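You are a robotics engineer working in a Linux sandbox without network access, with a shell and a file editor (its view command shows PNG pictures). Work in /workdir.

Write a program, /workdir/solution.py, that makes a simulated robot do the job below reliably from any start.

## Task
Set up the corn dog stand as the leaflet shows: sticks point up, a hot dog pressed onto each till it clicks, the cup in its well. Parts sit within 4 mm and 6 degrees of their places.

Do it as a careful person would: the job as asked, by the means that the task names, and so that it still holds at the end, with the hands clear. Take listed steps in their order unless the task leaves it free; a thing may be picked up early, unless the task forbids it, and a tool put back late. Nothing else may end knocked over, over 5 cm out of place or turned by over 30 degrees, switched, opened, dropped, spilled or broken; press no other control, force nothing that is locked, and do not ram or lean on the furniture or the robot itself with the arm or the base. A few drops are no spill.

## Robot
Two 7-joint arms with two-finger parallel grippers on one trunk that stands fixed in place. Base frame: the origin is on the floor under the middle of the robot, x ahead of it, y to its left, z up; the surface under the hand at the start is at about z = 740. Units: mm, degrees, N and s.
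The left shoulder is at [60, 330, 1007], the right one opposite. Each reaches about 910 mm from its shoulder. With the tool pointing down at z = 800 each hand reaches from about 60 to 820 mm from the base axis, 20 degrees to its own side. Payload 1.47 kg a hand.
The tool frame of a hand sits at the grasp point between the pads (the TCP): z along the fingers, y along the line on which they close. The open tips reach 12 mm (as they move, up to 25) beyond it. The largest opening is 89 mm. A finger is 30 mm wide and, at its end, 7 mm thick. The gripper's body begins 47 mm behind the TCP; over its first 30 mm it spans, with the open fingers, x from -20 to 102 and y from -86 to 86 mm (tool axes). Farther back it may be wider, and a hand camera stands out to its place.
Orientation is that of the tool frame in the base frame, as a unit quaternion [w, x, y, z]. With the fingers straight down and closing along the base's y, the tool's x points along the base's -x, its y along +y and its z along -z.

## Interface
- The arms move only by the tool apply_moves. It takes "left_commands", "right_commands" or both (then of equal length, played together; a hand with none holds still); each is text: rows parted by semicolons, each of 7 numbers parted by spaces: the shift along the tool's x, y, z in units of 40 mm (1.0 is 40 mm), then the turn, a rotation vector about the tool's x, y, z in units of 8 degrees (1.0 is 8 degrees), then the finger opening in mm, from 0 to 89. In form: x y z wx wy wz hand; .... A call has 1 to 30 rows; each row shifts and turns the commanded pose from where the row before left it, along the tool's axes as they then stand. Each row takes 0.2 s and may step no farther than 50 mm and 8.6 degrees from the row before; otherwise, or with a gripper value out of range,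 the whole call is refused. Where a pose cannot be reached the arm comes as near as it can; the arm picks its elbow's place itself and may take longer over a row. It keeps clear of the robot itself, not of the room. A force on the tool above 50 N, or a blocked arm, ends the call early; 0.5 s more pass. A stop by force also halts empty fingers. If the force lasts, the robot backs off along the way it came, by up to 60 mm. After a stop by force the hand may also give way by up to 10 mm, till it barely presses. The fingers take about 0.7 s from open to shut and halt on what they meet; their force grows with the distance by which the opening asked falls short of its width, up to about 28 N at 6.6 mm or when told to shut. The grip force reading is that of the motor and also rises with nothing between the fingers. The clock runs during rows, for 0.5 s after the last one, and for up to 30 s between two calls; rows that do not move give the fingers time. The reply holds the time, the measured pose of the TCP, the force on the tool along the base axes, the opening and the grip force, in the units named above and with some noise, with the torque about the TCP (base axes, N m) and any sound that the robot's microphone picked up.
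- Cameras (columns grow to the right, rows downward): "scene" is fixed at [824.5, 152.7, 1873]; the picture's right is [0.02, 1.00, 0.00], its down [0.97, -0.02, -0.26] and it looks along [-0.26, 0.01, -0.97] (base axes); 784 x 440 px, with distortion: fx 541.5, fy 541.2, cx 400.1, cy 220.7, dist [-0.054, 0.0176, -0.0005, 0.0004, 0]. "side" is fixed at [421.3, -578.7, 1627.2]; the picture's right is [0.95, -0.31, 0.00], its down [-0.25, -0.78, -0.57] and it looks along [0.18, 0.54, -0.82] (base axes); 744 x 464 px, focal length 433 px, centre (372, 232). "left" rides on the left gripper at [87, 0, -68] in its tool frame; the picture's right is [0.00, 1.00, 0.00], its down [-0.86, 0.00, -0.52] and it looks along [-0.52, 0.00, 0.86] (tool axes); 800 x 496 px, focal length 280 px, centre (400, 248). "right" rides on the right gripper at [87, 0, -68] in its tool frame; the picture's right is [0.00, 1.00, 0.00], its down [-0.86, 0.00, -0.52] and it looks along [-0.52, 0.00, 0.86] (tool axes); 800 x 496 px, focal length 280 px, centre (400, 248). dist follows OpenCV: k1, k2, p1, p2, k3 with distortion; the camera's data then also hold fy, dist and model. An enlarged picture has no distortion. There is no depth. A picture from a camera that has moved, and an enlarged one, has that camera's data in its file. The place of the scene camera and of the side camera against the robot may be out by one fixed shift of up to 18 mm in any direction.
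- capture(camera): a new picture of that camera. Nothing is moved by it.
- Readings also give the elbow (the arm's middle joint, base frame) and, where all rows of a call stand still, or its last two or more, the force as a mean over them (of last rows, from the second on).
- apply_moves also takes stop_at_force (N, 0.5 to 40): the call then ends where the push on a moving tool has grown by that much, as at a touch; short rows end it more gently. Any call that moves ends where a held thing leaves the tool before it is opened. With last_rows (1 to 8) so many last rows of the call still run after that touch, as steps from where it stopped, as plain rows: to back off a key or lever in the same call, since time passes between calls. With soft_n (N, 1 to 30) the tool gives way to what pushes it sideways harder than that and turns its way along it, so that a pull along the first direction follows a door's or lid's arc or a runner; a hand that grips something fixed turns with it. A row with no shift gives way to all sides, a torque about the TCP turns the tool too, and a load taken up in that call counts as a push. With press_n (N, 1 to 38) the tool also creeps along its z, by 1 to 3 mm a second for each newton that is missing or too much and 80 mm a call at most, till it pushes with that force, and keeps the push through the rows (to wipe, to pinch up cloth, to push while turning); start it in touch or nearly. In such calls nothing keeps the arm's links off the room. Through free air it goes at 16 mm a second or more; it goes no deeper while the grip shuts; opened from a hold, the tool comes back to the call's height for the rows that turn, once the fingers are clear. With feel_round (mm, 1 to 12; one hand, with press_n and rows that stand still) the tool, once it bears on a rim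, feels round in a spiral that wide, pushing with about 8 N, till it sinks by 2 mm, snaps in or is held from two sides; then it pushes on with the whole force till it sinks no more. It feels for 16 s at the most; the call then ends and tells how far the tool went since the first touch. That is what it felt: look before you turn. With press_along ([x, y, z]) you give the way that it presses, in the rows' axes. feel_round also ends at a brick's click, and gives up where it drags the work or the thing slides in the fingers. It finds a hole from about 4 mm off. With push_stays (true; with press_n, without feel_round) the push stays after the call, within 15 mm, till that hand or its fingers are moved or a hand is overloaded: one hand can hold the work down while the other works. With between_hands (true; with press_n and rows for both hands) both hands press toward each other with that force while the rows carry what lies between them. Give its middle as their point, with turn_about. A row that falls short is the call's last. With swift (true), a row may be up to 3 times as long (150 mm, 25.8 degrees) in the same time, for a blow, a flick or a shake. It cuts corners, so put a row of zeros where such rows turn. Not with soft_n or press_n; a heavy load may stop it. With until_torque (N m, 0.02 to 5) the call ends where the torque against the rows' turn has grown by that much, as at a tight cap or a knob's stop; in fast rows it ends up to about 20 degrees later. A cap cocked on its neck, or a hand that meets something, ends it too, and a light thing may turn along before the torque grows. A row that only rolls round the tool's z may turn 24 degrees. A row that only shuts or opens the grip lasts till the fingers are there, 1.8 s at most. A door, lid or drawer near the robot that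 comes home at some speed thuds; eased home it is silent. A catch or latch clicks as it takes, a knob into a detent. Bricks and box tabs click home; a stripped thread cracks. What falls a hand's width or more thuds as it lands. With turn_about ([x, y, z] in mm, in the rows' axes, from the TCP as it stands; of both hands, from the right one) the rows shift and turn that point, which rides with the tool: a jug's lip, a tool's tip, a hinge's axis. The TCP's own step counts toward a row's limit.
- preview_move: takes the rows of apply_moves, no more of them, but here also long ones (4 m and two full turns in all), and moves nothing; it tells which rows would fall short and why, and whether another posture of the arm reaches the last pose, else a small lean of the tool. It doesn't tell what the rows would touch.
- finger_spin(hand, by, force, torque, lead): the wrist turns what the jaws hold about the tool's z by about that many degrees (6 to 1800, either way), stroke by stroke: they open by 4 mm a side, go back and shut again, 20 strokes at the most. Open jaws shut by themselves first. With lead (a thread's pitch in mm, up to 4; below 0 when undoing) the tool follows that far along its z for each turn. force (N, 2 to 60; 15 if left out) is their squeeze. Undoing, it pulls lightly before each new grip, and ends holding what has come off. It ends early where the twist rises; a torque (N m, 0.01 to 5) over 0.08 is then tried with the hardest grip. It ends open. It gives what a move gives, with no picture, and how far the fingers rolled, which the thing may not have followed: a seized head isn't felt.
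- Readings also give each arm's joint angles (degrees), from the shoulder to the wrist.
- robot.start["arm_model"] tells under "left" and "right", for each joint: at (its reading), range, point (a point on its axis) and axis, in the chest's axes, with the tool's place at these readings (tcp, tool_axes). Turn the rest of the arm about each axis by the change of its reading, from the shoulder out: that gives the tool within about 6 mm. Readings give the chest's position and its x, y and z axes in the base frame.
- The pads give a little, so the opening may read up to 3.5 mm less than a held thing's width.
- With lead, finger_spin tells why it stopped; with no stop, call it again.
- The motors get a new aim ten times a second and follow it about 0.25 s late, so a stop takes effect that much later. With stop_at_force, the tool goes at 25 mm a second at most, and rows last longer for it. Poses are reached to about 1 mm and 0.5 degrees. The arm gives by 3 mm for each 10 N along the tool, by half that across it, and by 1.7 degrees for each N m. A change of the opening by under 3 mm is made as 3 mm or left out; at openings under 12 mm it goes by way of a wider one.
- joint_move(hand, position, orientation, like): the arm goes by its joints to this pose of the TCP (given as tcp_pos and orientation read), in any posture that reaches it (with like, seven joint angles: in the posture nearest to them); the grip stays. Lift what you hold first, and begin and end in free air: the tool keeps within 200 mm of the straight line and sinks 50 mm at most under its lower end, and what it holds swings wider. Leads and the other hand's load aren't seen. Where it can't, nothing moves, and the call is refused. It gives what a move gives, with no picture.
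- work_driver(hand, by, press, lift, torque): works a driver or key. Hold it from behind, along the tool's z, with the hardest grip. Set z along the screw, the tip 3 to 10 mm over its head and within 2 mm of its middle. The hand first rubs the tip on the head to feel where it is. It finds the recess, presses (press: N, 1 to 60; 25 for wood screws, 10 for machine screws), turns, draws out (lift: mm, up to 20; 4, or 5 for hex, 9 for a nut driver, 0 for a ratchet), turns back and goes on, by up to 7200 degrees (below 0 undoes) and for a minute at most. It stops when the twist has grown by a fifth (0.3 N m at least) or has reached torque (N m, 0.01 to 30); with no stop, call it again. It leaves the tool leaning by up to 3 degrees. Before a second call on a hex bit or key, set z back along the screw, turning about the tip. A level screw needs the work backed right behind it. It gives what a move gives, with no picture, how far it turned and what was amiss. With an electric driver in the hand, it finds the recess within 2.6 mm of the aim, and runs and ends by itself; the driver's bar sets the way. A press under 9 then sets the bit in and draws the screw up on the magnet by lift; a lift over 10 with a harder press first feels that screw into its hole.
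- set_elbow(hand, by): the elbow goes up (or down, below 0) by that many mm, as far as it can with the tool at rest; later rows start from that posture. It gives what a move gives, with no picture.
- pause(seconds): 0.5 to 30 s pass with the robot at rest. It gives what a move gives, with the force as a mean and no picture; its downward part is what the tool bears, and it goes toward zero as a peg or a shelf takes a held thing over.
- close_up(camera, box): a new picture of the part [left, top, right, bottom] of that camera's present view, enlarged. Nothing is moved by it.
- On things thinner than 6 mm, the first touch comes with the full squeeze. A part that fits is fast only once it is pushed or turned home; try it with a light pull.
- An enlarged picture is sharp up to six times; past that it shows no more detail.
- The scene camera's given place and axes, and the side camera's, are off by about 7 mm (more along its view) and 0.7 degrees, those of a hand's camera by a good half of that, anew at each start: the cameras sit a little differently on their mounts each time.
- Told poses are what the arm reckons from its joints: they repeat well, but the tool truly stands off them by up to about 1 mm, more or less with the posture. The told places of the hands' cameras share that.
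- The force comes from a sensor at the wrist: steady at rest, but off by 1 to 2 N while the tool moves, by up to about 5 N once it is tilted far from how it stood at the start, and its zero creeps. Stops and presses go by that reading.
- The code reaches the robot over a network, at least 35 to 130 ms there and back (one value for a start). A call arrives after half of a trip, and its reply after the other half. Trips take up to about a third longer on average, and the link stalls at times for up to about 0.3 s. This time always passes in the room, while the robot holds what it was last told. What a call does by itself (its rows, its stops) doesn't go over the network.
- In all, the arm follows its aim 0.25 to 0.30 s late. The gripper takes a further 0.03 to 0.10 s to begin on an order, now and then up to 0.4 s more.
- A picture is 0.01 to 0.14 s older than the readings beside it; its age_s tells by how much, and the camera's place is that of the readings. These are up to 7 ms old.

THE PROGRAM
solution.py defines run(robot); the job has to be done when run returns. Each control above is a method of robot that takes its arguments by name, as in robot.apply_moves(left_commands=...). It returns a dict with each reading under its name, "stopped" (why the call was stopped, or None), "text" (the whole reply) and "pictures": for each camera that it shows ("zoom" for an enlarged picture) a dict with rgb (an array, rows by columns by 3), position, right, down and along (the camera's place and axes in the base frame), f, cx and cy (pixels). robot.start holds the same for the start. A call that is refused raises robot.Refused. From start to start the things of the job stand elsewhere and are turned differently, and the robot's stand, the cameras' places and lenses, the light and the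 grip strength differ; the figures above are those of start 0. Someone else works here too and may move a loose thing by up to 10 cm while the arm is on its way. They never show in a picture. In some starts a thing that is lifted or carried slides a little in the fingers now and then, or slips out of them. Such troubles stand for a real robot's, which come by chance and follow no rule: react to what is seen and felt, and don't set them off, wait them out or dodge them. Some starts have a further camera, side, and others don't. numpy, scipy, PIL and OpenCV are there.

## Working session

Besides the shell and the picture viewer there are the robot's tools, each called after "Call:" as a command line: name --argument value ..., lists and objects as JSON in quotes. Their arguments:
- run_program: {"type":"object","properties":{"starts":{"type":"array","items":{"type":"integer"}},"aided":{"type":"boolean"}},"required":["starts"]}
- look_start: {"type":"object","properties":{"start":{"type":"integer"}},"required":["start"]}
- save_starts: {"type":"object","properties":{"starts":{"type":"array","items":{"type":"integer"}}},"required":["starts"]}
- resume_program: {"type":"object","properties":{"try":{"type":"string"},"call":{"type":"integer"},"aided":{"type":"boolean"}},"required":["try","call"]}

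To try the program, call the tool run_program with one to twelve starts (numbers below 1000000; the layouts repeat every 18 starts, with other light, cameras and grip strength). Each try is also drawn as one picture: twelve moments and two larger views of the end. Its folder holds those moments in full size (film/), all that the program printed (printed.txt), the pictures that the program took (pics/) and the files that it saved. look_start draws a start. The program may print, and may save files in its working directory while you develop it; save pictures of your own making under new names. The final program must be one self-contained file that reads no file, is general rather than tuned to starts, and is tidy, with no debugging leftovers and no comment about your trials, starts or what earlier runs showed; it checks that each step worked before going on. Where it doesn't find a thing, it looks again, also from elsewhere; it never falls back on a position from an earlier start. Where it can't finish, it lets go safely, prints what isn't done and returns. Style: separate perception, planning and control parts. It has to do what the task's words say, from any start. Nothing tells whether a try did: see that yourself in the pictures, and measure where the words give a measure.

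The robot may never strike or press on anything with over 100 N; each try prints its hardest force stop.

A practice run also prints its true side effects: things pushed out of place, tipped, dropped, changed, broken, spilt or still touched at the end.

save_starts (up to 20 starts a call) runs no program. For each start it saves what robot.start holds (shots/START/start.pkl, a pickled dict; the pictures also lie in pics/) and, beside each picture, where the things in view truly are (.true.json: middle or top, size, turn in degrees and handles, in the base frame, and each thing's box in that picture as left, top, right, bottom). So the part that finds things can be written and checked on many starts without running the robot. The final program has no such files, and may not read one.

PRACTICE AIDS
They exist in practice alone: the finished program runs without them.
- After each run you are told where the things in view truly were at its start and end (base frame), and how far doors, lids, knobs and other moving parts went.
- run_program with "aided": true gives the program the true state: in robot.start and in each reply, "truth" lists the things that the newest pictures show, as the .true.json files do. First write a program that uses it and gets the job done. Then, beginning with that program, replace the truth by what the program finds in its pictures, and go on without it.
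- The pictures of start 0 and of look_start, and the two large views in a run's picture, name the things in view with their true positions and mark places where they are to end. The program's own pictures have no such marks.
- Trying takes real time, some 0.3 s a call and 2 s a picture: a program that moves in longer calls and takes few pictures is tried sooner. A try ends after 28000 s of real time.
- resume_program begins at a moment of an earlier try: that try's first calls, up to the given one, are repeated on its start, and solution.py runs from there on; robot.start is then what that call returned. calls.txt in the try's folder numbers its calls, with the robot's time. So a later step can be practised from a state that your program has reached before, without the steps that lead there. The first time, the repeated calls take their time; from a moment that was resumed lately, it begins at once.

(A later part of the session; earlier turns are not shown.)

```bash
cd /workdir && cat src/c_plan.py src/d_plan2.py
```

```text
# ======================================================================================
# Planning: arm model, clearance, grasps and paths
# ======================================================================================

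JOINT_MARGIN = np.radians(7.0)
TRANSIT_CLEARANCE = 14.0
ARM_STRETCH = 725.0


class ArmModel:
    """Forward and inverse kinematics of one arm, for many postures at once."""

    def __init__(self, model, chest):
        self.reference = np.radians(model["at"])
        self.low, self.high = np.radians(np.array(model["range"], float)).T
        self.points = chest.to_base(model["point"])
        self.axes = unit(np.array(model["axis"], float) @ chest.R.T)
        tool_axes = Rotation.from_matrix(np.array(model["tool_axes"], float).T).as_matrix()
        self.tool = chest @ Pose(np.array(model["tcp"], float), tool_axes)
        self.skew = np.cross(np.eye(3), self.axes[:, None, :])
        self._tabulate_postures()

    def _tabulate_postures(self):
        low = np.maximum(self.low, np.radians([-110, -40, -110, 35, -170, -90, -170]))
        high = np.minimum(self.high, np.radians([110, 95, 110, 165, 170, 150, 170]))
        postures = np.random.default_rng(0).uniform(low, high, (60000, 7))
        tcp, axes, joints, _ = self.forward(postures)
        useful = (tcp[:, 0] > 200) & (tcp[:, 2] > 650) & (axes[:, 2, 2] < 0.2) & (joints[:, 3, 2] > 1030)
        self.table = postures[useful]
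        self.table_keys = self._keys(tcp[useful], axes[useful])

    @staticmethod
    def _keys(tcp, axes):
        wrist = tcp - 240.0 * axes[:, :, 2]
        return np.hstack([wrist / 250.0, axes[:, :, 2], 0.6 * axes[:, :, 0]])

    def forward(self, postures):
        """TCP, tool axes, and a point and the direction of each joint's axis."""
        change = np.atleast_2d(postures) - self.reference
        count = len(change)
        axes, shift = np.tile(np.eye(3), (count, 1, 1)), np.zeros((count, 3))
        points, directions = np.empty((count, 7, 3)), np.empty((count, 7, 3))
        for j, skew in enumerate(self.skew):
            points[:, j] = axes @ self.points[j] + shift
            directions[:, j] = axes @ self.axes[j]
            angle = change[:, j, None, None]
            axes = axes @ (np.eye(3) + np.sin(angle) * skew + (1 - np.cos(angle)) * (skew @ skew))
            shift = points[:, j] - axes @ self.points[j]
        return axes @ self.tool.p + shift, axes @ self.tool.R, points, directions

    def pose(self, posture):
        tcp, axes, _, _ = self.forward(posture)
        return Pose(tcp[0], axes[0])

    def solve(self, tcp, axes, seeds, rounds=25, margin=JOINT_MARGIN):
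        """Postures near the seeds that reach the poses, and which of them truly do."""
        low, high = self.low + margin, self.high - margin
        postures = np.clip(np.atleast_2d(seeds), low, high)
        for remaining in range(rounds, -1, -1):
            at, now, points, directions = self.forward(postures)
            twist = Rotation.from_matrix(axes @ now.transpose(0, 2, 1)).as_rotvec()
            error = np.hstack([(tcp - at) / 250.0, twist])
            size = (error ** 2).sum(1)
            if remaining == 0 or size.max() < 1e-8:
                return postures, size < 1e-5
            jacobian = np.concatenate([np.cross(directions, at[:, None] - points) / 250.0, directions], 2)
            step = self._damped_step(jacobian, error, size)
            stuck = ((postures <= low) & (step < 0)) | ((postures >= high) & (step > 0))
            if stuck.any():
                step = self._damped_step(jacobian * ~stuck[:, :, None], error, size)
            step *= 0.5 / np.maximum(np.abs(step).max(1, keepdims=True), 0.5)
            postures = np.clip(postures + step, low, high)

    @staticmethod
    def _damped_step(jacobian, error, size):
        normal = jacobian.transpose(0, 2, 1) @ jacobian + (1e-4 + 0.05 * size)[:, None, None] * np.eye(6)
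        return (jacobian @ np.linalg.solve(normal, error[:, :, None]))[:, :, 0]

    def may_reach(self, pose):
        """A quick test: is the flange near enough to the shoulder?"""
        return np.linalg.norm(pose.p - 150.0 * pose.R[:, 2] - self.points[0]) < ARM_STRETCH

    def seeds(self, pose, count):
        distance = ((self.table_keys - self._keys(pose.p[None], pose.R[None])) ** 2).sum(1)
        return self.table[np.argpartition(distance, count)[:count]]

    def strain(self, postures):
        """How awkward postures are: near a joint's end, stretched, wrist straight or elbow low."""
        degrees = np.degrees(postures)
        room = np.degrees(np.minimum(postures - self.low, self.high - postures))
        elbow_z = self.forward(postures)[2][:, 3, 2]
        return ((np.clip(22 - room, 0, None) ** 2).sum(1) / 250
                + np.clip(52 - degrees[:, 3], 0, None) ** 2 / 150
                + np.clip(25 - np.abs(degrees[:, 5]), 0, None) ** 2 / 300
                + np.clip(1200 - elbow_z, 0, None) ** 2 / 15000
                + np.clip(-degrees[:, 1] - 20, 0, None) ** 2 / 1000)

    def link_balls(self, postures):
        """Balls that cover the arm from the shoulder to the wrist: centres and radii."""
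        _, axes, points, directions = self.forward(postures)
        shoulder, elbow, wrist = points[:, 1], points[:, 3], points[:, 5]
        forearm = directions[:, 4] * np.sign(((elbow - wrist) * directions[:, 4]).sum(1))[:, None]
        centres = [shoulder - 200 * UP, shoulder - 100 * UP, shoulder, (shoulder + points[:, 2]) / 2,
                   points[:, 2], elbow]
        centres += [wrist + distance * forearm for distance in (300, 230, 160, 90, 0)]
        centres.append(points[:, 6] - 85 * axes[:, :, 2])
        return np.stack(centres, 1), np.array([70, 70, 90, 80, 75, 85, 62, 58, 58, 72, 72, 56], float)


def finger_reach(opening):
    """How far the fingertips stand beyond the TCP; the fingers swing on links."""
    return np.sqrt(50.0 ** 2 - ((opening - 21.0) / 2) ** 2) - 25.0


def hand_balls(opening):
    """Balls that cover the gripper, in the tool frame; those of the bulky parts are generous."""
    tip, half = finger_reach(opening), opening / 2
    balls = []
    for side in (-1, 1):
        balls += [(x, side * (half + 3.5), tip - back, 3.5)
                  for x in (-11.5, -4, 4, 11.5) for back in (3.5, 10, 18, 27, 36)]
        balls += [(x, side * (half + 9.5), tip - back, 4.0) for x in (-4.5, 4.5) for back in (12, 20, 28, 36)]
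        knuckle = np.array([half + 10, tip - 49])
        corner = np.array([half + 45 - 0.11 * opening, tip - 67 - 0.17 * opening])
        balls += [(x, side * y, z, 8.5) for x in (-6, 6) for y, z in np.linspace(knuckle, corner, 5)]
    balls += [(x, y, -62, 21) for x in (-5, 11) for y in (-36, -18, 0, 18, 36)]
    balls += [(0, y, -90, 34) for y in (-27, 0, 27)]
    balls += [(0, y, z, 42) for y in (-16, 16) for z in (-120, -150)]
    balls += [(0, 0, z, 48) for z in (-185, -220)]
    balls += [(-45, y, z, 19) for y in (-6, 6) for z in (-88, -112)]
    balls += [(91, 0, -81, 27), (68, 0, -101, 13), (50, 0, -112, 13)]
    balls = np.array(balls, float)
    return balls[:, :3], balls[:, 3]


def part_balls(part):
    kind = part.kind
    inset = kind.radius * (0.3 if kind is CUP else 1.0)
    count = int(kind.length / max(kind.radius, 8.0)) + 1
    return part.at(np.linspace(inset, kind.length - inset, count)), np.full(count, kind.radius)


class Obstacles:
    """The table and what stands on it, as solids with a distance to any point."""

    def __init__(self, scene, without=()):
        self.table_z, self.doubt = scene.table_z, scene.doubt
        self.parts = [part for part in scene.parts() if not any(part is other for other in without)]
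        self.boxes = []
        if scene.block:
            self._add_box(scene.block, (0, 0, -BLOCK_SIZE[2] / 2), BLOCK_SIZE)
        for tray, pose in scene.trays.items():
            self._add_box(pose, (0, 0, tray.plate / 2), (tray.length, tray.width, tray.plate))
            for side in (-1, 1):
                self._add_box(pose, (0, side * tray.rail_offset, tray.rail_top / 2),
                              (tray.length, RAIL_WIDTH, tray.rail_top))
        if scene.leaflet:
            self._add_box(leaflet_face(scene.leaflet), (85, 0, 0), (200, LEAFLET_WIDTH + 30, LEAFLET_SLANT + 30))

    def _add_box(self, pose, centre, size):
        self.boxes.append((Pose(pose.to_base(centre), pose.R), np.array(size) / 2))

    def clearance(self, centres, radii):
        """For each set of balls (the last two axes of centres), its least gap to anything."""
        flat = centres.reshape(-1, 3)
        sizes = np.broadcast_to(radii, centres.shape[:-1]).ravel()
        gap = flat[:, 2] - self.table_z
        low = np.flatnonzero(gap - sizes < 340.0)
        gap[low] = np.minimum(gap[low], self.distances(flat[low])) - self.doubt
        return (gap - sizes).reshape(centres.shape[:-1]).min(-1)

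    def distances(self, points):
        """From each point to the nearest thing on the table."""
        nearest = np.full(len(points), np.inf)
        for pose, half in self.boxes:
            nearest = np.minimum(nearest, self._outside(np.abs(pose.to_local(points)) - half))
        for part in self.parts:
            offset = points - part.middle
            along = offset @ part.axis
            across = np.sqrt(np.maximum((offset ** 2).sum(1) - along ** 2, 0.0))
            beyond = np.column_stack([across - part.kind.radius, np.abs(along) - part.kind.length / 2])
            nearest = np.minimum(nearest, self._outside(beyond))
        return nearest

    @staticmethod
    def _outside(beyond):
        return np.sqrt((np.maximum(beyond, 0.0) ** 2).sum(1)) + np.minimum(beyond.max(1), 0.0)

    def hand_clearance(self, poses, opening, load=None):
        """The least gap of the gripper, and of the part that it holds, at each pose."""
        centres, radii = loaded_hand_balls(opening, load)
        return self.clearance(np.stack([pose.to_base(centres) for pose in poses]), radii)


def loaded_hand_balls(opening, load):
    balls = [hand_balls(opening)] + ([part_balls(load)] if load else [])
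    return np.vstack([b[0] for b in balls]), np.concatenate([b[1] for b in balls])


# In the order of preference: how far the fingers lean toward a part's foot (degrees), and how far
# from its foot they hold it.
LEANS = {STICK: (40, 32, 47, 24, 16, 9), HOT_DOG: (40, 32, 47, 24, 16, 9), CUP: (60, 70, 50, 40, 80, 30, 20, 90, 10)}
GRIP_DISTANCES = {STICK: (95, 85, 75), HOT_DOG: (72, 62, 80)}
ENGAGEMENT = {STICK: HOLE_DEPTH, HOT_DOG: STICK.length - HOLE_DEPTH - HOT_DOG_RISE, CUP: WELL_DEPTH}

VIEW_AXES = [turn(UP * yaw) @ turn([0.0, np.pi - tilt, 0.0]) @ turn(UP * roll)
             for tilt in np.radians([8, 22, 36, 50, 62, 74]) for yaw in np.radians(np.arange(0, 360, 20))
             for roll in np.radians(np.arange(0, 360, 45))]


@dataclass
class Stroke:
    """A run of straight tool moves, and the posture in which to begin it."""
    cost: float
    poses: list
    posture: np.ndarray
    load: Part = None       # the part in the tool frame


def grasp_pose(part, approach, lean, distance, depth):
    """The tool across the part, leaning so that its fingers and its camera face the part's foot.

    The part's axis crosses the tool's at that distance from the foot and that depth beyond the TCP.
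    """
    z_axis = np.cos(lean) * approach - np.sin(lean) * part.axis
    axes = axes_from(z_axis, -np.cos(lean) * part.axis - np.sin(lean) * approach)
    return Pose(part.at(distance) - depth * z_axis, axes)


def pose_for(load, goal, direction):
    """The tool pose that brings the held part to the goal, with the fingers facing that way."""
    in_tool = axes_from(load.axis, np.cross([0.0, 1.0, 0.0], load.axis))
    axes = axes_from(goal.axis, direction) @ in_tool.T
    return Pose(goal.foot - axes @ load.foot, axes)


def facing(tool):
    """The level way in which the fingers of a tool face that holds an upright part."""
    way = unit(np.cross(UP, tool.R[:, 1]))
    return way * np.sign(way @ (tool.R[:, 2] - tool.R[:, 0]))


def between(start, end, count):
    return [start.shifted(share * (end.p - start.p)) for share in np.linspace(0, 1, count)]


def shortfall(value, wanted):
    return np.clip(1.0 - np.asarray(value) / wanted, 0.0, None)


class Planner:
    """Chooses grasps, ways of setting a part in, and paths between them."""

    HOVER = 60.0            # from where a grasp is approached
    LIFT = 60.0
    BACK_OFF = 55.0

    def __init__(self, scene, models, posture_of):
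        self.scene, self.models, self.posture_of = scene, models, posture_of

    # ---- postures -----------------------------------------------------------------

    def _body_clearance(self, hand, postures, obstacles, opening=40.0, load=None):
        """The least gap of the arm to the room, and of arm and hand to the rest of the robot."""
        model, other = self.models[hand], HANDS[hand == "left"]
        links, link_radii = model.link_balls(postures)
        gap = obstacles.clearance(links[:, 3:], link_radii[3:])
        centres, radii = loaded_hand_balls(opening, load)
        bulky = (radii > 15) | (np.arange(len(radii)) % 6 == 0)
        centres, radii = centres[bulky], radii[bulky]
        tcp, axes, _, _ = model.forward(postures)
        gripper = tcp[:, None] + centres @ axes.transpose(0, 2, 1)
        their_links, their_radii = self.models[other].link_balls(self.posture_of(other))
        their_hand = self.models[other].pose(self.posture_of(other)).to_base([[0, 0, -30], [30, 0, -110]])
        theirs = np.vstack([their_links[0], their_hand])
        their_radii = np.append(their_radii, [90.0, 90.0])

        def gaps(a, a_radii, b, b_radii):
            distance = np.linalg.norm(a[:, :, None] - b[:, None], axis=3)
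            return (distance - a_radii[:, None] - b_radii).min((1, 2))

        moving, moving_radii = np.hstack([links[:, 3:], gripper]), np.append(link_radii[3:], radii)
        return np.minimum.reduce([gap, gaps(moving, moving_radii, theirs[None], their_radii),
                                  gaps(gripper, radii, links[:, :8], link_radii[:8]),
                                  gaps(links[:, 8:], link_radii[8:], links[:, :3], link_radii[:3])])

    def best_stroke(self, hand, options, obstacles, near=None, limit=24):
        """Of (cost, poses, load) options, the cheapest that the arm can follow; None if none."""
        model = self.models[hand]
        options = sorted((option for option in options if all(map(model.may_reach, option[1]))),
                         key=lambda option: option[0])
        near = self.posture_of(hand) if near is None else near
        best = None
        for first in range(0, len(options), limit):
            batch = options[first:first + limit]
            if best and best.cost <= batch[0][0] + 0.5:
                break
            seeds = np.stack([np.vstack([near, model.seeds(poses[0], 13)]) for _, poses, _ in batch])
            count = seeds.shape[1]
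            postures = seeds.reshape(-1, 7)
            worst, path = np.zeros(len(postures)), []
            for step in range(len(batch[0][1])):
                tcp = np.repeat([poses[step].p for _, poses, _ in batch], count, 0)
                axes = np.repeat([poses[step].R for _, poses, _ in batch], count, 0)
                postures, reached = model.solve(tcp, axes, postures, 10 if path else 25)
                reached &= self._body_clearance(hand, postures, obstacles) > 5.0
                if path:
                    reached &= np.abs(postures - path[-1]).max(1) < np.radians(45)
                worst = np.maximum(worst, np.where(reached, model.strain(postures), np.inf))
                path.append(postures)
            costs = (np.repeat([cost for cost, _, _ in batch], count) + worst
                     + 0.04 * ((path[0] - near) ** 2).sum(1))
            index = int(np.argmin(costs))
            if costs[index] < (best.cost if best else np.inf):
                _, poses, load = batch[index // count]
                best = Stroke(costs[index], poses, path[0][index], load)
        return best

    # ---- looking ------------------------------------------------------------------

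    def viewpoint(self, hand, mount, target, distance, cost_of):
        """A stroke to where the hand's camera sees the target; cost_of rates a pose of the camera."""
        to_tool, options = mount.inverse(), []
        for stretch, axes in itertools.product((1.0, 1.25), VIEW_AXES):
            camera = Pose(target - stretch * distance * (axes[:, 2] - 0.15 * axes[:, 1]), axes)
            tool = camera @ to_tool
            if self.models[hand].may_reach(tool):
                options.append((cost_of(camera) + 3.0 * (stretch - 1.0), [tool], None))
        options = sorted(options, key=lambda option: option[0])[:500]
        obstacles = Obstacles(self.scene)
        gaps = obstacles.hand_clearance([poses[0] for _, poses, _ in options], 89.0) if options else []
        return self.best_stroke(hand, [option for option, gap in zip(options, gaps) if gap > 35.0], obstacles)

    # ---- moving a part to its goal ------------------------------------------------

    def transfer(self, hand, part, goal):
        """The cheapest way to take the part so that it can be set down: (cost, stroke); None if none."""
        best = None
        for rank, lean in enumerate(np.radians(LEANS[part.kind])):
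            if best and best[0] < 0.25 * rank + 1.0:
                break
            options = self.cup_options(part, lean) if part.kind is CUP else self.take_options(part, lean)
            take = self.best_stroke(hand, options, Obstacles(self.scene))
            down = take and self.set_down(hand, take.load, goal, [part], take.posture)
            if down and (not best or 0.25 * rank + take.cost + down.cost < best[0]):
                best = (0.25 * rank + take.cost + down.cost, take)
        return best

    def set_down(self, hand, load, goal, without=(), near=None):
        """A stroke [above, down, away] that brings the held part to its goal.

        With no goal it brings it to a free place from which it is easily taken again.
        """
        obstacles = Obstacles(self.scene, without)
        if goal:
            options = self.seat_options(load, goal, obstacles)
        elif load.kind is CUP:
            options = [(cost + extra, poses, load) for extra, spot in self.free_spots(obstacles)
                       for cost, poses, _ in self.seat_options(load, Part(CUP, spot, UP), obstacles)]
        else:
            options = self.notch_options(load, obstacles)
        return self.best_stroke(hand, options, obstacles, near)

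    def regrip(self, hand, part, goal):
        """A stroke [away, seated] by which the hand gets hold of a mounted hot dog again."""
        obstacles, options = Obstacles(self.scene, without=[part]), []
        for rank, lean in enumerate(np.radians(LEANS[HOT_DOG][:4])):
            load = goal.moved(grasp_pose(goal, heading(0.0), lean, GRIP_DISTANCES[HOT_DOG][0], 14.0).inverse())
            options += [(cost + 0.25 * rank, [away, seated], load)
                        for cost, (_, seated, away), _ in self.seat_options(load, goal, obstacles)]
        return self.best_stroke(hand, options, obstacles)

    def take_options(self, part, lean):
        """Ways to take a lying part at this lean: (cost, [hover, grasp, lifted], load)."""
        obstacles, kind = Obstacles(self.scene, without=[part]), part.kind
        down = unit(part.axis * part.axis[2] - UP)
        side = np.cross(part.axis, down)
        tip = finger_reach(kind.opening)
        overlaps = np.array([13.5, 12.0, 10.5, 9.0, 7.5, 6.0, 4.5, 3.0, 1.8])
        corner = 15.0 * np.sin(lean) - 3.5 * (np.sin(lean) + np.cos(lean) - 1)
        depths = tip - (overlaps - corner) / np.cos(lean)
        options = []
        for roll in np.radians([0, -8, 8, -16, 16, -24, 24, -32, 32, -40, 40]):
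            approach = np.cos(roll) * down + np.sin(roll) * side
            for preference, distance in enumerate(GRIP_DISTANCES[kind]):
                poses = [grasp_pose(part, approach, lean, distance, depth) for depth in depths]
                gaps = obstacles.hand_clearance(poses, kind.opening)
                fitting = np.flatnonzero((gaps >= np.minimum(2.4, 0.35 * overlaps)) & (depths < tip + 1))
                if not len(fitting):
                    continue
                grasp, overlap = poses[fitting[0]], overlaps[fitting[0]]
                hover, lifted = grasp.shifted(-self.HOVER * approach), grasp.shifted(self.LIFT * UP)
                way_in = obstacles.hand_clearance(between(grasp, hover, 6), kind.opening)
                way_out = obstacles.hand_clearance(between(grasp, lifted, 6), 2 * kind.radius)
                if min(way_in.min(), way_out.min()) < min(way_in[0], 2.0) - 0.1:
                    continue
                room = min(way_in[3:].min(), way_out[3:].min())
                cost = (0.15 * preference + 3.0 * roll ** 2 + 5.0 * shortfall(overlap, 13.0) ** 2
                        + 3.0 * shortfall(room, 16.0))
                options.append((float(cost), [hover, grasp, lifted], part.moved(grasp.inverse())))
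        return options

    def cup_options(self, cup, lean):
        """Ways to take the standing cup near its rim."""
        obstacles, options = Obstacles(self.scene, without=[cup]), []
        for yaw in np.radians(np.arange(0, 360, 15)):
            grasp = grasp_pose(cup, heading(yaw), lean, CUP.length - 20.0, 2.0)
            hover, lifted = grasp.shifted(self.HOVER * UP), grasp.shifted(self.LIFT * UP)
            room = obstacles.hand_clearance(between(grasp, hover, 3), 89.0).min()
            if room > 4.0:
                cost = 3.0 * float(shortfall(room, 25.0))
                options.append((cost, [hover, grasp, lifted], cup.moved(grasp.inverse())))
        return options

    def seat_options(self, load, goal, obstacles):
        """Ways to lower the held part onto its goal: (cost, [above, seated, away], load)."""
        kind, options = load.kind, []
        for yaw in np.radians(np.arange(0, 360, 10)):
            direction = self.scene.block.R @ heading(yaw)
            seated = pose_for(load, goal, direction)
            above = seated.shifted((ENGAGEMENT[kind] + 20.0) * UP)
            out = UP if kind is CUP else unit(0.35 * UP - direction)
            away = seated.shifted(self.BACK_OFF * out)
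            room = min(obstacles.hand_clearance(between(seated, above, 4), 2 * kind.radius).min(),
                       obstacles.hand_clearance(between(seated, away, 4), kind.opening).min())
            if room > 1.5:
                hidden_by_row = kind is HOT_DOG and abs(np.sin(yaw)) < 0.3
                cost = 5.0 * shortfall(room, 7.0) ** 2 + 1.5 * shortfall(room, 22.0) + 0.7 * hidden_by_row
                options.append((float(cost), [above, seated, away], load))
        return options

    def free_spots(self, obstacles):
        """Places for the cup between the other things, near the robot's middle: (cost, place)."""
        scene = self.scene
        corners = [box_solid(pose, [tray.length, tray.width, 0.0]) for tray, pose in scene.trays.items()]
        corners += [box_solid(scene.block, BLOCK_SIZE), box_solid(scene.leaflet, [0.0, LEAFLET_WIDTH, 0.0])]
        surely_table = cv2.convexHull(np.vstack(corners)[:, :2].astype(np.float32))
        spots = []
        for spot in at_height(TABLE_GRID[::10, ::10].reshape(-1, 2), scene.table_z):
            if cv2.pointPolygonTest(surely_table, tuple(spot[:2]), True) > CUP.radius + 5.0:
                room = obstacles.distances(spot + np.outer([5.0, 70.0, 130.0], UP)).min()
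                if room > CUP.radius + 20.0:
                    cost = np.linalg.norm(spot[:2] - [520.0, 0.0]) / 150 + 2.0 * shortfall(room, 110.0)
                    spots.append((float(cost), spot))
        return sorted(spots, key=lambda spot: spot[0])[:4]

    def notch_options(self, load, obstacles):
        """Ways to lay the held rod into a free notch of its tray."""
        kind, tray = load.kind, TRAY_OF[load.kind]
        pose, options = self.scene.trays[tray], []
        for offset, way in itertools.product(NOTCH_OFFSETS, (1, -1)):
            middle, axis = pose.to_base([offset, 0.0, tray.part_height]), way * pose.R[:, 1]
            goal = Part(kind, middle - axis * kind.length / 2, axis)
            if any(np.linalg.norm(other.at(np.linspace(0, other.kind.length, 16))[:, None] - part_balls(goal)[0],
                                  axis=2).min() < 25.0 for other in obstacles.parts):
                continue
            for drop in (0.0, 3.0, 6.0, 10.0, 15.0):
                down = pose_for(load, goal, -UP).shifted(drop * UP)
                above = down.shifted(self.LIFT * UP)
                if obstacles.hand_clearance(between(down, above, 6), kind.opening).min() > 0.5:
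                    options.append((drop / 4, [above, down, above], load))
                    break
        return options

    # ---- paths --------------------------------------------------------------------

    def path(self, hand, goal, opening, load=None):
        """Postures through which the arm gets to the goal posture in the clear; None if none."""
        model, start = self.models[hand], self.posture_of(hand)
        obstacles = Obstacles(self.scene)
        nodes = [start, goal, *self._detours(model, start), *self._detours(model, goal)]
        nodes += self._detours(model, (start + goal) / 2)
        nodes = np.array(nodes)
        room = np.minimum(self._gaps(hand, nodes, obstacles, opening, load), TRANSIT_CLEARANCE + 4)
        usable = [i for i in range(len(nodes)) if i < 2 or room[i] > TRANSIT_CLEARANCE]
        lengths = np.linalg.norm(nodes[:, None] - nodes, axis=2) + 0.4
        routes = [[0, 1]] + [[0, i, 1] for i in usable[2:]]
        routes += [[0, i, j, 1] for i in usable[2:] for j in usable[2:] if i != j]
        routes.sort(key=lambda route: sum(lengths[i, j] for i, j in zip(route, route[1:])))
        verdicts = {}
        for route in routes:
            legs = list(zip(route, route[1:]))
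            if not all(verdicts.get(leg, True) for leg in legs):
                continue
            for i, j in legs:
                if (i, j) not in verdicts:
                    verdicts[i, j] = self._leg_is_clear(hand, nodes[i], nodes[j], room[i], room[j],
                                                        obstacles, opening, load)
                if not verdicts[i, j]:
                    break
            else:
                return [step for i, j in legs for step in self._short_legs(model, nodes[i], nodes[j], load)]
        return None

    @staticmethod
    def _detours(model, posture):
        """Postures that hold the tool higher, or drawn back, from where this one holds it."""
        pose = model.pose(posture)
        back, home = -pose.R[:, 2], unit((model.points[0] - pose.p) * [1, 1, 0])
        shifts = np.array([60 * UP, 130 * UP, 210 * UP, 300 * UP, 80 * back, 80 * back + 110 * UP,
                           120 * home + 120 * UP, 200 * home + 240 * UP])
        found, reached = model.solve(pose.p + shifts, pose.R, np.tile(posture, (len(shifts), 1)))
        return list(found[reached])

    def _gaps(self, hand, postures, obstacles, opening, load):
        tcp, axes, _, _ = self.models[hand].forward(postures)
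        poses = [Pose(p, R) for p, R in zip(tcp, axes)]
        return np.minimum(obstacles.hand_clearance(poses, opening, load),
                          self._body_clearance(hand, postures, obstacles, opening, load))

    def _leg_is_clear(self, hand, start, end, start_room, end_room, obstacles, opening, load):
        count = int(np.abs(end - start).sum() / np.radians(2.5)) + 4
        postures = np.linspace(start, end, count)
        tcp = self.models[hand].forward(postures)[0]
        from_start = np.linalg.norm(tcp - tcp[0], axis=1)
        from_end = np.linalg.norm(tcp - tcp[-1], axis=1)
        wanted = np.minimum.reduce([TRANSIT_CLEARANCE + 0.1 * np.minimum(from_start, from_end).clip(0, 150),
                                    start_room - 2 + 0.1 * from_start, end_room - 2 + 0.1 * from_end])
        return all((self._gaps(hand, postures[part], obstacles, opening, load) >= wanted[part]).all()
                   for part in (slice(None, None, 6), slice(None)))

    def _short_legs(self, model, start, end, load):
        """Split a leg until the tool keeps near the direct way, as a joint move asks."""
        tcp, axes, _, _ = model.forward(np.linspace(start, end, 21))
        bulge = np.linalg.norm(tcp - np.linspace(tcp[0], tcp[-1], 21), axis=1).max()
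        sag = min(tcp[0, 2], tcp[-1, 2]) - tcp[:, 2].min()
        turns = Rotation.from_matrix(axes[0].T @ axes)
        direct = Rotation.from_rotvec(np.linspace(np.zeros(3), turns[-1].as_rotvec(), 21))
        wobble = (direct.inv() * turns).magnitude().max()
        if bulge < 140.0 and sag < 30.0 and (load is None or wobble < np.radians(4.5)):
            return [end]
        middle = (start + end) / 2
        return self._short_legs(model, start, middle, load) + self._short_legs(model, middle, end, load)
```

```bash
cd /workdir && cat src/e_control.py src/f_job.py
```

```text
# ======================================================================================
# Control: the arms and the cameras
# ======================================================================================

class Setback(Exception):
    """A step didn't work; the job looks at the table again and tries anew."""


class Arms:
    """Moves the hands and keeps their latest readings."""

    ROW_TURN = np.radians(5.0)

    def __init__(self, robot):
        self.robot, self.readings = robot, dict(robot.start)
        chest = Pose(np.array(robot.start["chest position"], float), np.array(robot.start["chest axes"], float).T)
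        self.models = {hand: ArmModel(robot.start["arm_model"][hand], chest) for hand in HANDS}
        self.opening = {hand: 89.0 for hand in HANDS}
        self.aim = {hand: self.pose(hand) for hand in HANDS}     # under load a hand stands off its aim
        self.clicks = 0

    def note(self, reply):
        self.readings.update(reply)
        self.clicks += any(sound in str(reply.get("heard")) for sound in ("snap", "click"))
        return reply

    def pose(self, hand):
        w, x, y, z = self.readings[f"{hand}_orientation"]
        return Pose(np.array(self.readings[f"{hand}_tcp_pos"], float), Rotation.from_quat([x, y, z, w]).as_matrix())

    def posture(self, hand):
        return np.radians(self.readings[f"{hand}_joint angles"])

    def width(self, hand):
        return self.readings[f"{hand}_width"]

    def lift_force(self, hand):
        """The upward force on the tool at rest."""
        reply = self._rows(hand, np.zeros((3, 6)))
        return reply.get(f"{hand}_mean force", reply[f"{hand}_force"])[2]

    def _rows(self, hand, steps, **options):
        rows = np.column_stack([steps[:, :3] / 40.0, np.degrees(steps[:, 3:]) / 8.0,
                                np.full(len(steps), self.opening[hand])])
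        commands = ";".join(" ".join(f"{value:.5f}" for value in row) for row in rows)
        return self.note(self.robot.apply_moves(**{f"{hand}_commands": commands}, **options))

    def fingers(self, hand, opening):
        if opening != self.opening[hand]:
            self.opening[hand] = opening
            self._rows(hand, np.zeros((2, 6)))

    def move(self, hand, goal, step=12.0, stop_at=None, loaded=False):
        """Go straight to the goal, or till the push has grown by stop_at; True if the hand got there."""
        start = self.aim[hand] if loaded else self.pose(hand)
        shift, twist = goal.p - start.p, Rotation.from_matrix(start.R.T @ goal.R).as_rotvec()
        count = int(np.clip(np.ceil(max(np.linalg.norm(shift) / step, np.linalg.norm(twist) / self.ROW_TURN)), 1, 30))
        steps = np.array([[*(shift @ start.R @ turn(twist * row / count)), *twist] for row in range(count)]) / count
        reply = self._rows(hand, steps, **({"stop_at_force": stop_at} if stop_at else {}))
        self.aim[hand] = goal
        if reply["stopped"]:
            share = (self.pose(hand).p - start.p) @ shift / max(shift @ shift, 1e-6)
            self.aim[hand] = Pose(start.p + share * shift, start.R @ turn(twist * np.clip(share, 0.0, 1.0)))
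        return not reply["stopped"]

    def swing(self, hand, posture, pose=None, splits=3):
        """Go by the joints to the posture; a move that is refused is made in two halves."""
        pose = pose or self.models[hand].pose(posture)
        x, y, z, w = Rotation.from_matrix(pose.R).as_quat().tolist()
        try:
            reply = self.note(self.robot.joint_move(hand=hand, position=pose.p.tolist(), orientation=[w, x, y, z],
                                                    like=np.degrees(posture).tolist()))
        except self.robot.Refused as refusal:
            if not splits:
                raise Setback(f"the {hand} arm can't go that way ({refusal})") from refusal
            self.swing(hand, (self.posture(hand) + posture) / 2, None, splits - 1)
            self.swing(hand, posture, pose, splits - 1)
            return
        self.aim[hand] = self.pose(hand)
        if reply["stopped"]:
            raise Setback(f"the {hand} arm was stopped on its way ({reply['stopped']})")


class Cameras:
    """Takes pictures, with the robot's own parts left out of them."""

    def __init__(self, robot, arms):
        self.robot, self.arms = robot, arms
        pictures = robot.start["pictures"]
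        self.fixed = {name: told_pose(pictures[name]) for name in ("scene", "side") if name in pictures}
        self.mounts = {hand: arms.pose(hand).inverse() @ told_pose(pictures[hand]) for hand in HANDS}
        self.calibrated = set()

    def look(self, camera):
        picture = self.arms.note(self.robot.capture(camera=camera))["pictures"][camera]
        pose = self.fixed.get(camera) or self.arms.pose(camera) @ self.mounts[camera]
        solids = []
        for hand in HANDS:
            centres, radii = hand_balls(self.arms.width(hand))
            margin = 0.5 if camera == hand and hand in self.calibrated else 5.0
            solids += list(ball_solids(self.arms.pose(hand).to_base(centres), radii + margin))
            if camera != hand:
                links, radii = self.arms.models[hand].link_balls(self.arms.posture(hand))
                solids += list(ball_solids(links[0], radii))
        return View(picture, pose).without(*solids)


# ======================================================================================
# The job
# ======================================================================================

PARKED = np.radians([-42.4, -14.7, -3.1, 115.0, -0.8, 79.5, 134.9])    # either arm, out at its own side
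HAND_FOR = {STICK: "left", HOT_DOG: "right", CUP: "right"}
TRIES = 6
TAPS = [(0.0, 0.0), (1.6, 0.0), (-1.6, 0.0), (0.0, 1.4), (0.0, -1.4), (3.4, 0.0), (-3.4, 0.0)]   # ahead, aside


class Unfinished(Exception):
    """The job can't be brought to its end."""


def other_hand(hand):
    return HANDS[hand == "left"]


def oblique(direction, tilt):
    """The way down, tilted by so many degrees toward this level direction."""
    return np.sin(np.radians(tilt)) * unit(level(direction)) - np.cos(np.radians(tilt)) * UP


def looking(ways, weight=6.0, upright=None):
    """A cost for a camera that looks none of these ways, or shows the upright direction across its picture."""
    def cost_of(camera):
        askew = 0.0 if upright is None else 1.5 * (camera.R[:, 0] @ upright) ** 2
        return weight * min(angle_between(camera.R[:, 2], way) for way in ways) ** 2 + askew

    return cost_of


def same_rod(rod, other):
    offset = rod.middle - other.middle
    return (np.linalg.norm(np.cross(offset, other.axis)) < 14.0 and np.linalg.norm(offset) < 60.0
            and abs(rod.axis @ other.axis) > 0.97)


def aligned(seen, known):
    """The seen pose of an oblong thing, turned end for end if that is nearer to its known pose."""
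    return slid(seen, [0.0, 0.0, 0.0, np.pi]) if known and seen.R[:, 0] @ known.R[:, 0] < 0 else seen


def is_elsewhere(seen, known):
    """Does a rough look show a thing away from where it was known to be?"""
    return not known or np.linalg.norm(seen.p - known.p) > 16.0 or turn_between(aligned(seen, known).R, known.R) > 0.1


class Workplace:
    """The robot at its table: gets about, and finds out where things are."""

    def __init__(self, robot):
        self.arms = Arms(robot)
        self.cameras = Cameras(robot, self.arms)
        self.scene = Scene(doubt=150.0)
        self.planner = Planner(self.scene, self.arms.models, self.arms.posture)
        self.loads = {}            # hand -> the part in it, in its tool frame
        self.examined = set()      # the kinds of loose parts, and the "block", once measured from close by

    # ---- getting about ------------------------------------------------------------

    def travel(self, hand, posture, pose=None):
        def path_to(goal):
            return self.planner.path(hand, goal, self.arms.width(hand), self.loads.get(hand))

        path = path_to(posture)
        if path is None:
            for step in path_to(PARKED) or []:
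                self.arms.swing(hand, step)
            path = path_to(posture)
        if path is None:
            raise Setback(f"the {hand} arm finds no clear way")
        for step in path[:-1]:
            self.arms.swing(hand, step)
        self.arms.swing(hand, path[-1], pose)

    def park(self, *hands):
        for hand in hands:
            parked = self.arms.models[hand].pose(PARKED)
            if hand not in self.loads and np.linalg.norm(self.arms.pose(hand).p - parked.p) > 15.0:
                self.travel(hand, PARKED)

    def look_at(self, hand, target, distance, cost_of):
        """A view of the target by the camera of this empty hand."""
        self.park(other_hand(hand))
        stroke = self.planner.viewpoint(hand, self.cameras.mounts[hand], target, distance, cost_of)
        if stroke is None:
            raise Setback(f"the {hand} hand has nowhere to look from")
        self.travel(hand, stroke.posture, stroke.poses[0])
        self.arms.fingers(hand, 89.0)
        return self.cameras.look(hand)

    def nearest_hand(self, place, usual):
        far_over = place[1] * (1.0 if usual == "left" else -1.0) < -120.0
        return other_hand(usual) if far_over and other_hand(usual) in self.cameras.calibrated else usual

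    def among_parts(self, view, but=()):
        """The view, with the known parts hiding what lies behind them."""
        return view.among([part for part in self.scene.parts() if part not in but]
                          + [load.moved(self.arms.pose(hand)) for hand, load in self.loads.items()])

    # ---- the whole table ----------------------------------------------------------

    def overviews(self):
        """Views of the table: by the fixed cameras, then by each hand from several places."""
        for camera in self.cameras.fixed:
            self.park(*HANDS)
            yield self.cameras.look(camera)
        for hand, side in zip(HANDS, (1.0, -1.0)):
            for x, y in ((600.0, 100.0), (520.0, 380.0), (780.0, 300.0)):
                yield self.look_at(hand, np.array([x, side * y, self.scene.table_z]), 420.0, looking([-UP], 3.0))

    def survey(self):
        """Find the leaflet, the block, the trays and the cup, and note what has been moved."""
        scene, missing = self.scene, {"leaflet", "block", STICK_REST, RIBBED_BOARD}
        for view in self.overviews():
            if "leaflet" in missing and (leaflet := find_leaflet(view, scene.table_z)):
                scene.leaflet = leaflet
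                missing.remove("leaflet")
            if scene.leaflet:
                view = view.without(leaflet_solid(scene.leaflet, 5.0))
            if "block" in missing and (block := find_block(view, scene.table_z)):
                missing.remove("block")
                if is_elsewhere(block, scene.block):
                    scene.move_block(aligned(block, scene.block))
                    self.examined.discard("block")
            for kind, tray in TRAY_OF.items():
                if tray in missing and (pose := find_tray(view, tray, scene.table_z)):
                    missing.remove(tray)
                    if is_elsewhere(pose, scene.trays.get(tray)):
                        scene.move_tray(tray, aligned(pose, scene.trays.get(tray)))
                        self.examined.discard(kind)
            if not missing:
                return self.spot_cup(view)
        raise Unfinished("not all of the leaflet, the block and the two trays can be found")

    def likely_cups(self, view):
        scene = self.scene
        return [cup for score, cup in find_cups(view, scene.table_z, 5)
                if score > 0.4 and not scene.on_block(cup.foot) and not scene.tray_under(cup.foot)]

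    def spot_cup(self, view):
        cups, known = self.likely_cups(view), self.scene.cup
        if cups and not self.scene.cup_is_in() and not (known and any(known.distance_to(cup) < 16.0 for cup in cups)):
            self.scene.cup = cups[0]
            self.examined.discard(CUP)

    def get_bearings(self):
        """Survey the table, calibrate the cameras on the block, and measure the parts from close by."""
        self.survey()
        self.scene.doubt = min(self.scene.doubt, 35.0)
        for hand, kinds in (("right", (HOT_DOG, CUP)), ("left", (STICK,))):
            if hand not in self.cameras.calibrated:
                self.calibrate(hand)
            self.examine(*kinds)
        self.park(*HANDS)
        for name in self.cameras.fixed:
            view = self.cameras.look(name)
            if block := find_block(view, self.scene.table_z):
                self.cameras.fixed[name] = calibrate_fixed_camera(view, block, self.scene)
        self.survey()
        self.scene.doubt = 0.0

    def calibrate(self, hand):
        """Find how the camera truly sits on the hand, and the block with it."""
        scene, views = self.scene, []

        def sameness(camera):
            alike = sum(np.exp(-(turn_between(camera.R, view.pose.R) / 1.1) ** 2) for view in views)
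            return 4.0 * alike + 4.0 * (1.0 + camera.R[2, 2])

        for _ in range(4):
            views.append(self.look_at(hand, scene.block.p, 260.0, sameness))
        rough = find_block(views[0], scene.table_z) or scene.block
        correction, block, support = max((calibrate_mount(views, slid(rough, [0.0, 0.0, 0.0, yaw]), 10.0)
                                          for yaw in (0.0, np.pi)), key=lambda result: result[2])
        if abs(block.p[2] - rough.p[2]) < 4.0:      # the table's height as known is better than as measured
            correction, block, support = calibrate_mount(views, aligned(rough, block), 0.02)
        if support < 0.75:
            raise Setback("the block isn't seen alike from all sides")
        scene.table_z = block.p[2] - BLOCK_SIZE[2]
        scene.move_block(block)
        self.examined.add("block")
        self.cameras.mounts[hand] = self.cameras.mounts[hand] @ correction
        self.cameras.calibrated.add(hand)

    # ---- things from close by -----------------------------------------------------

    def examine(self, *things):
        """Measure the block, or the loose parts of a kind, from close by, unless that is done already."""
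        for thing in things:
            if thing not in self.examined:
                if thing == "block":
                    self.examine_block()
                elif thing is CUP:
                    self.examine_cup()
                else:
                    self.examine_rods(thing)
                self.examined.add(thing)

    def examine_block(self):
        scene = self.scene
        view = self.look_at(self.nearest_hand(scene.block.p, "right"), scene.block.p, 330.0,
                            looking([-UP], 3.0, scene.block.R[:, 1]))
        scene.move_block(aligned(find_block(view, scene.table_z) or scene.block, scene.block))
        self.locate_block(view)

    def locate_block(self, view):
        """Put the block where this view shows it, close to where it is thought to be."""
        scene = self.scene
        block, support = measure_block(self.among_parts(view), scene.block, set(HOLES) - set(scene.sticks))
        if support < 0.55:
            self.examined.discard("block")
            raise Setback("the block isn't where it was")
        scene.move_block(block)

    def examine_cup(self):
        def guesses():
            if self.scene.cup:
                yield self.scene.cup
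            for view in self.overviews():
                yield from self.likely_cups(view.without(leaflet_solid(self.scene.leaflet, -15.0)))

        for guess in guesses():
            view = self.look_at(self.nearest_hand(guess.foot, "right"), guess.head, 200.0, looking([-UP], 3.0))
            for near in [cup for cup in self.likely_cups(view) if cup.distance_to(guess) < 130.0] + [guess]:
                if cup := measure_cup([view], near, 10.0):
                    self.scene.cup = cup
                    return
        raise Unfinished("the cup can't be found standing on the table")

    def examine_rods(self, kind):
        scene = self.scene
        wanted = len(HOLES) - len(scene.sticks if kind is STICK else scene.hot_dogs)
        found, strays = self.rods_on_tray(kind)
        further = (guess for view in self.overviews() for guess in self.likely_rods(view, kind, 0.25))
        guesses = itertools.chain(strays, further)
        while len(found) < wanted and (guess := next(guesses, None)):
            if not any(same_rod(guess, known) for known in found):
                rod = self.stray_rod(guess)
                if rod and not any(same_rod(rod, known) for known in found):
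                    found.append(rod)
        scene.loose = [part for part in scene.loose if part.kind is not kind] + found

    def likely_rods(self, view, kind, least):
        """What looks like a lying rod in this view, each put at the height at which it would rest."""
        scene, rods = self.scene, []
        standing = [*scene.sticks.values(), *scene.hot_dogs.values()]
        view = view.without(leaflet_solid(scene.leaflet, 10.0), *(part_solid(part, 4.0) for part in standing))
        for score, rod in find_rods(view, kind, scene.table_z, scene.table_z + 18.0):
            on_white = kind is STICK and scene.tray_under(rod.middle) is RIBBED_BOARD
            if score > least and not on_white:
                ray = rod.middle - view.pose.p
                rise = scene.resting_height(kind, rod.middle) - rod.middle[2]
                rods.append(Part(kind, rod.foot + ray * rise / ray[2], rod.axis))
        return rods

    def rods_on_tray(self, kind):
        """Measure the tray: the rods that lie in its notches, and what looks like others near by."""
        scene, tray = self.scene, TRAY_OF[kind]
        known = scene.trays[tray]
        hand = self.nearest_hand(known.p, HAND_FOR[kind])
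        top = self.look_at(hand, known.p, 240.0, looking([-UP], upright=known.R[:, 1]))
        rough = find_tray(top.without(leaflet_solid(scene.leaflet, 10.0)), tray, scene.table_z)
        if rough is None:
            raise Setback(f"the tray with the {kind.name}s isn't where it was")
        scene.move_tray(tray, measure_tray(top, tray, aligned(rough, known)))
        views, rods, strays = [top], [], []
        for guess in sorted(self.likely_rods(top, kind, 0.3), key=lambda rod: np.linalg.norm(rod.middle - rough.p)):
            rod = scene.in_notch(guess) and (measure_lying(top, guess, 20.0)
                                             or measure_lying(top, guess.reversed(), 20.0))
            if not rod:
                strays.append(guess)
            elif not any(same_rod(rod, other) for other in rods):
                rods.append(self.with_foot_first(hand, rod, views))
        return rods, strays

    def stray_rod(self, guess):
        """The rod that lies near this guess, out of the notches; None if there is none."""
        scene, kind = self.scene, guess.kind
        hand = self.nearest_hand(guess.middle, HAND_FOR[kind])
        top = self.look_at(hand, guess.middle, 240.0, looking([-UP], upright=np.cross(UP, guess.axis)))
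        near = [rod for rod in self.likely_rods(top, kind, 0.2) if np.linalg.norm(rod.middle - guess.middle) < 45.0]
        if not near:
            return None
        guess = min(near, key=lambda rod: np.linalg.norm(rod.middle - guess.middle) - 50 * abs(rod.axis @ guess.axis))
        sides = [oblique(turn(UP * yaw) @ guess.axis, 45) for yaw in np.radians([45, 135, 225, 315])]
        views = [top, self.look_at(hand, guess.middle, 220.0, looking(sides, 12.0))]
        rod = measure_stray(views, guess)
        if rod and np.abs([rod.foot[2], rod.head[2]] - np.array(scene.table_z + kind.radius)).max() < 5.0:
            rod = Part(kind, level(rod.foot) + (scene.table_z + kind.radius) * UP, unit(level(rod.axis)))
        return rod and self.with_foot_first(hand, rod, views)

    def with_foot_first(self, hand, rod, views):
        """The rod with its blunt or bored end as the foot; adds views to the list till that end is plain."""
        evidence = sum(foot_evidence(view, rod) for view in views)
        for way in (1, -1):
            if abs(evidence) < 1.0:
                ways = [oblique(way * rod.axis, 58)] if rod.kind is HOT_DOG else [oblique(way * rod.axis, 15)]
                views.append(self.look_at(hand, rod.middle, 240.0 if rod.kind is HOT_DOG else 170.0, looking(ways, 20.0)))
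                evidence += foot_evidence(views[-1], rod)
        rod = rod if evidence > 0 else rod.reversed()
        return measure_lying(views[0], rod, 12.0) or rod
```

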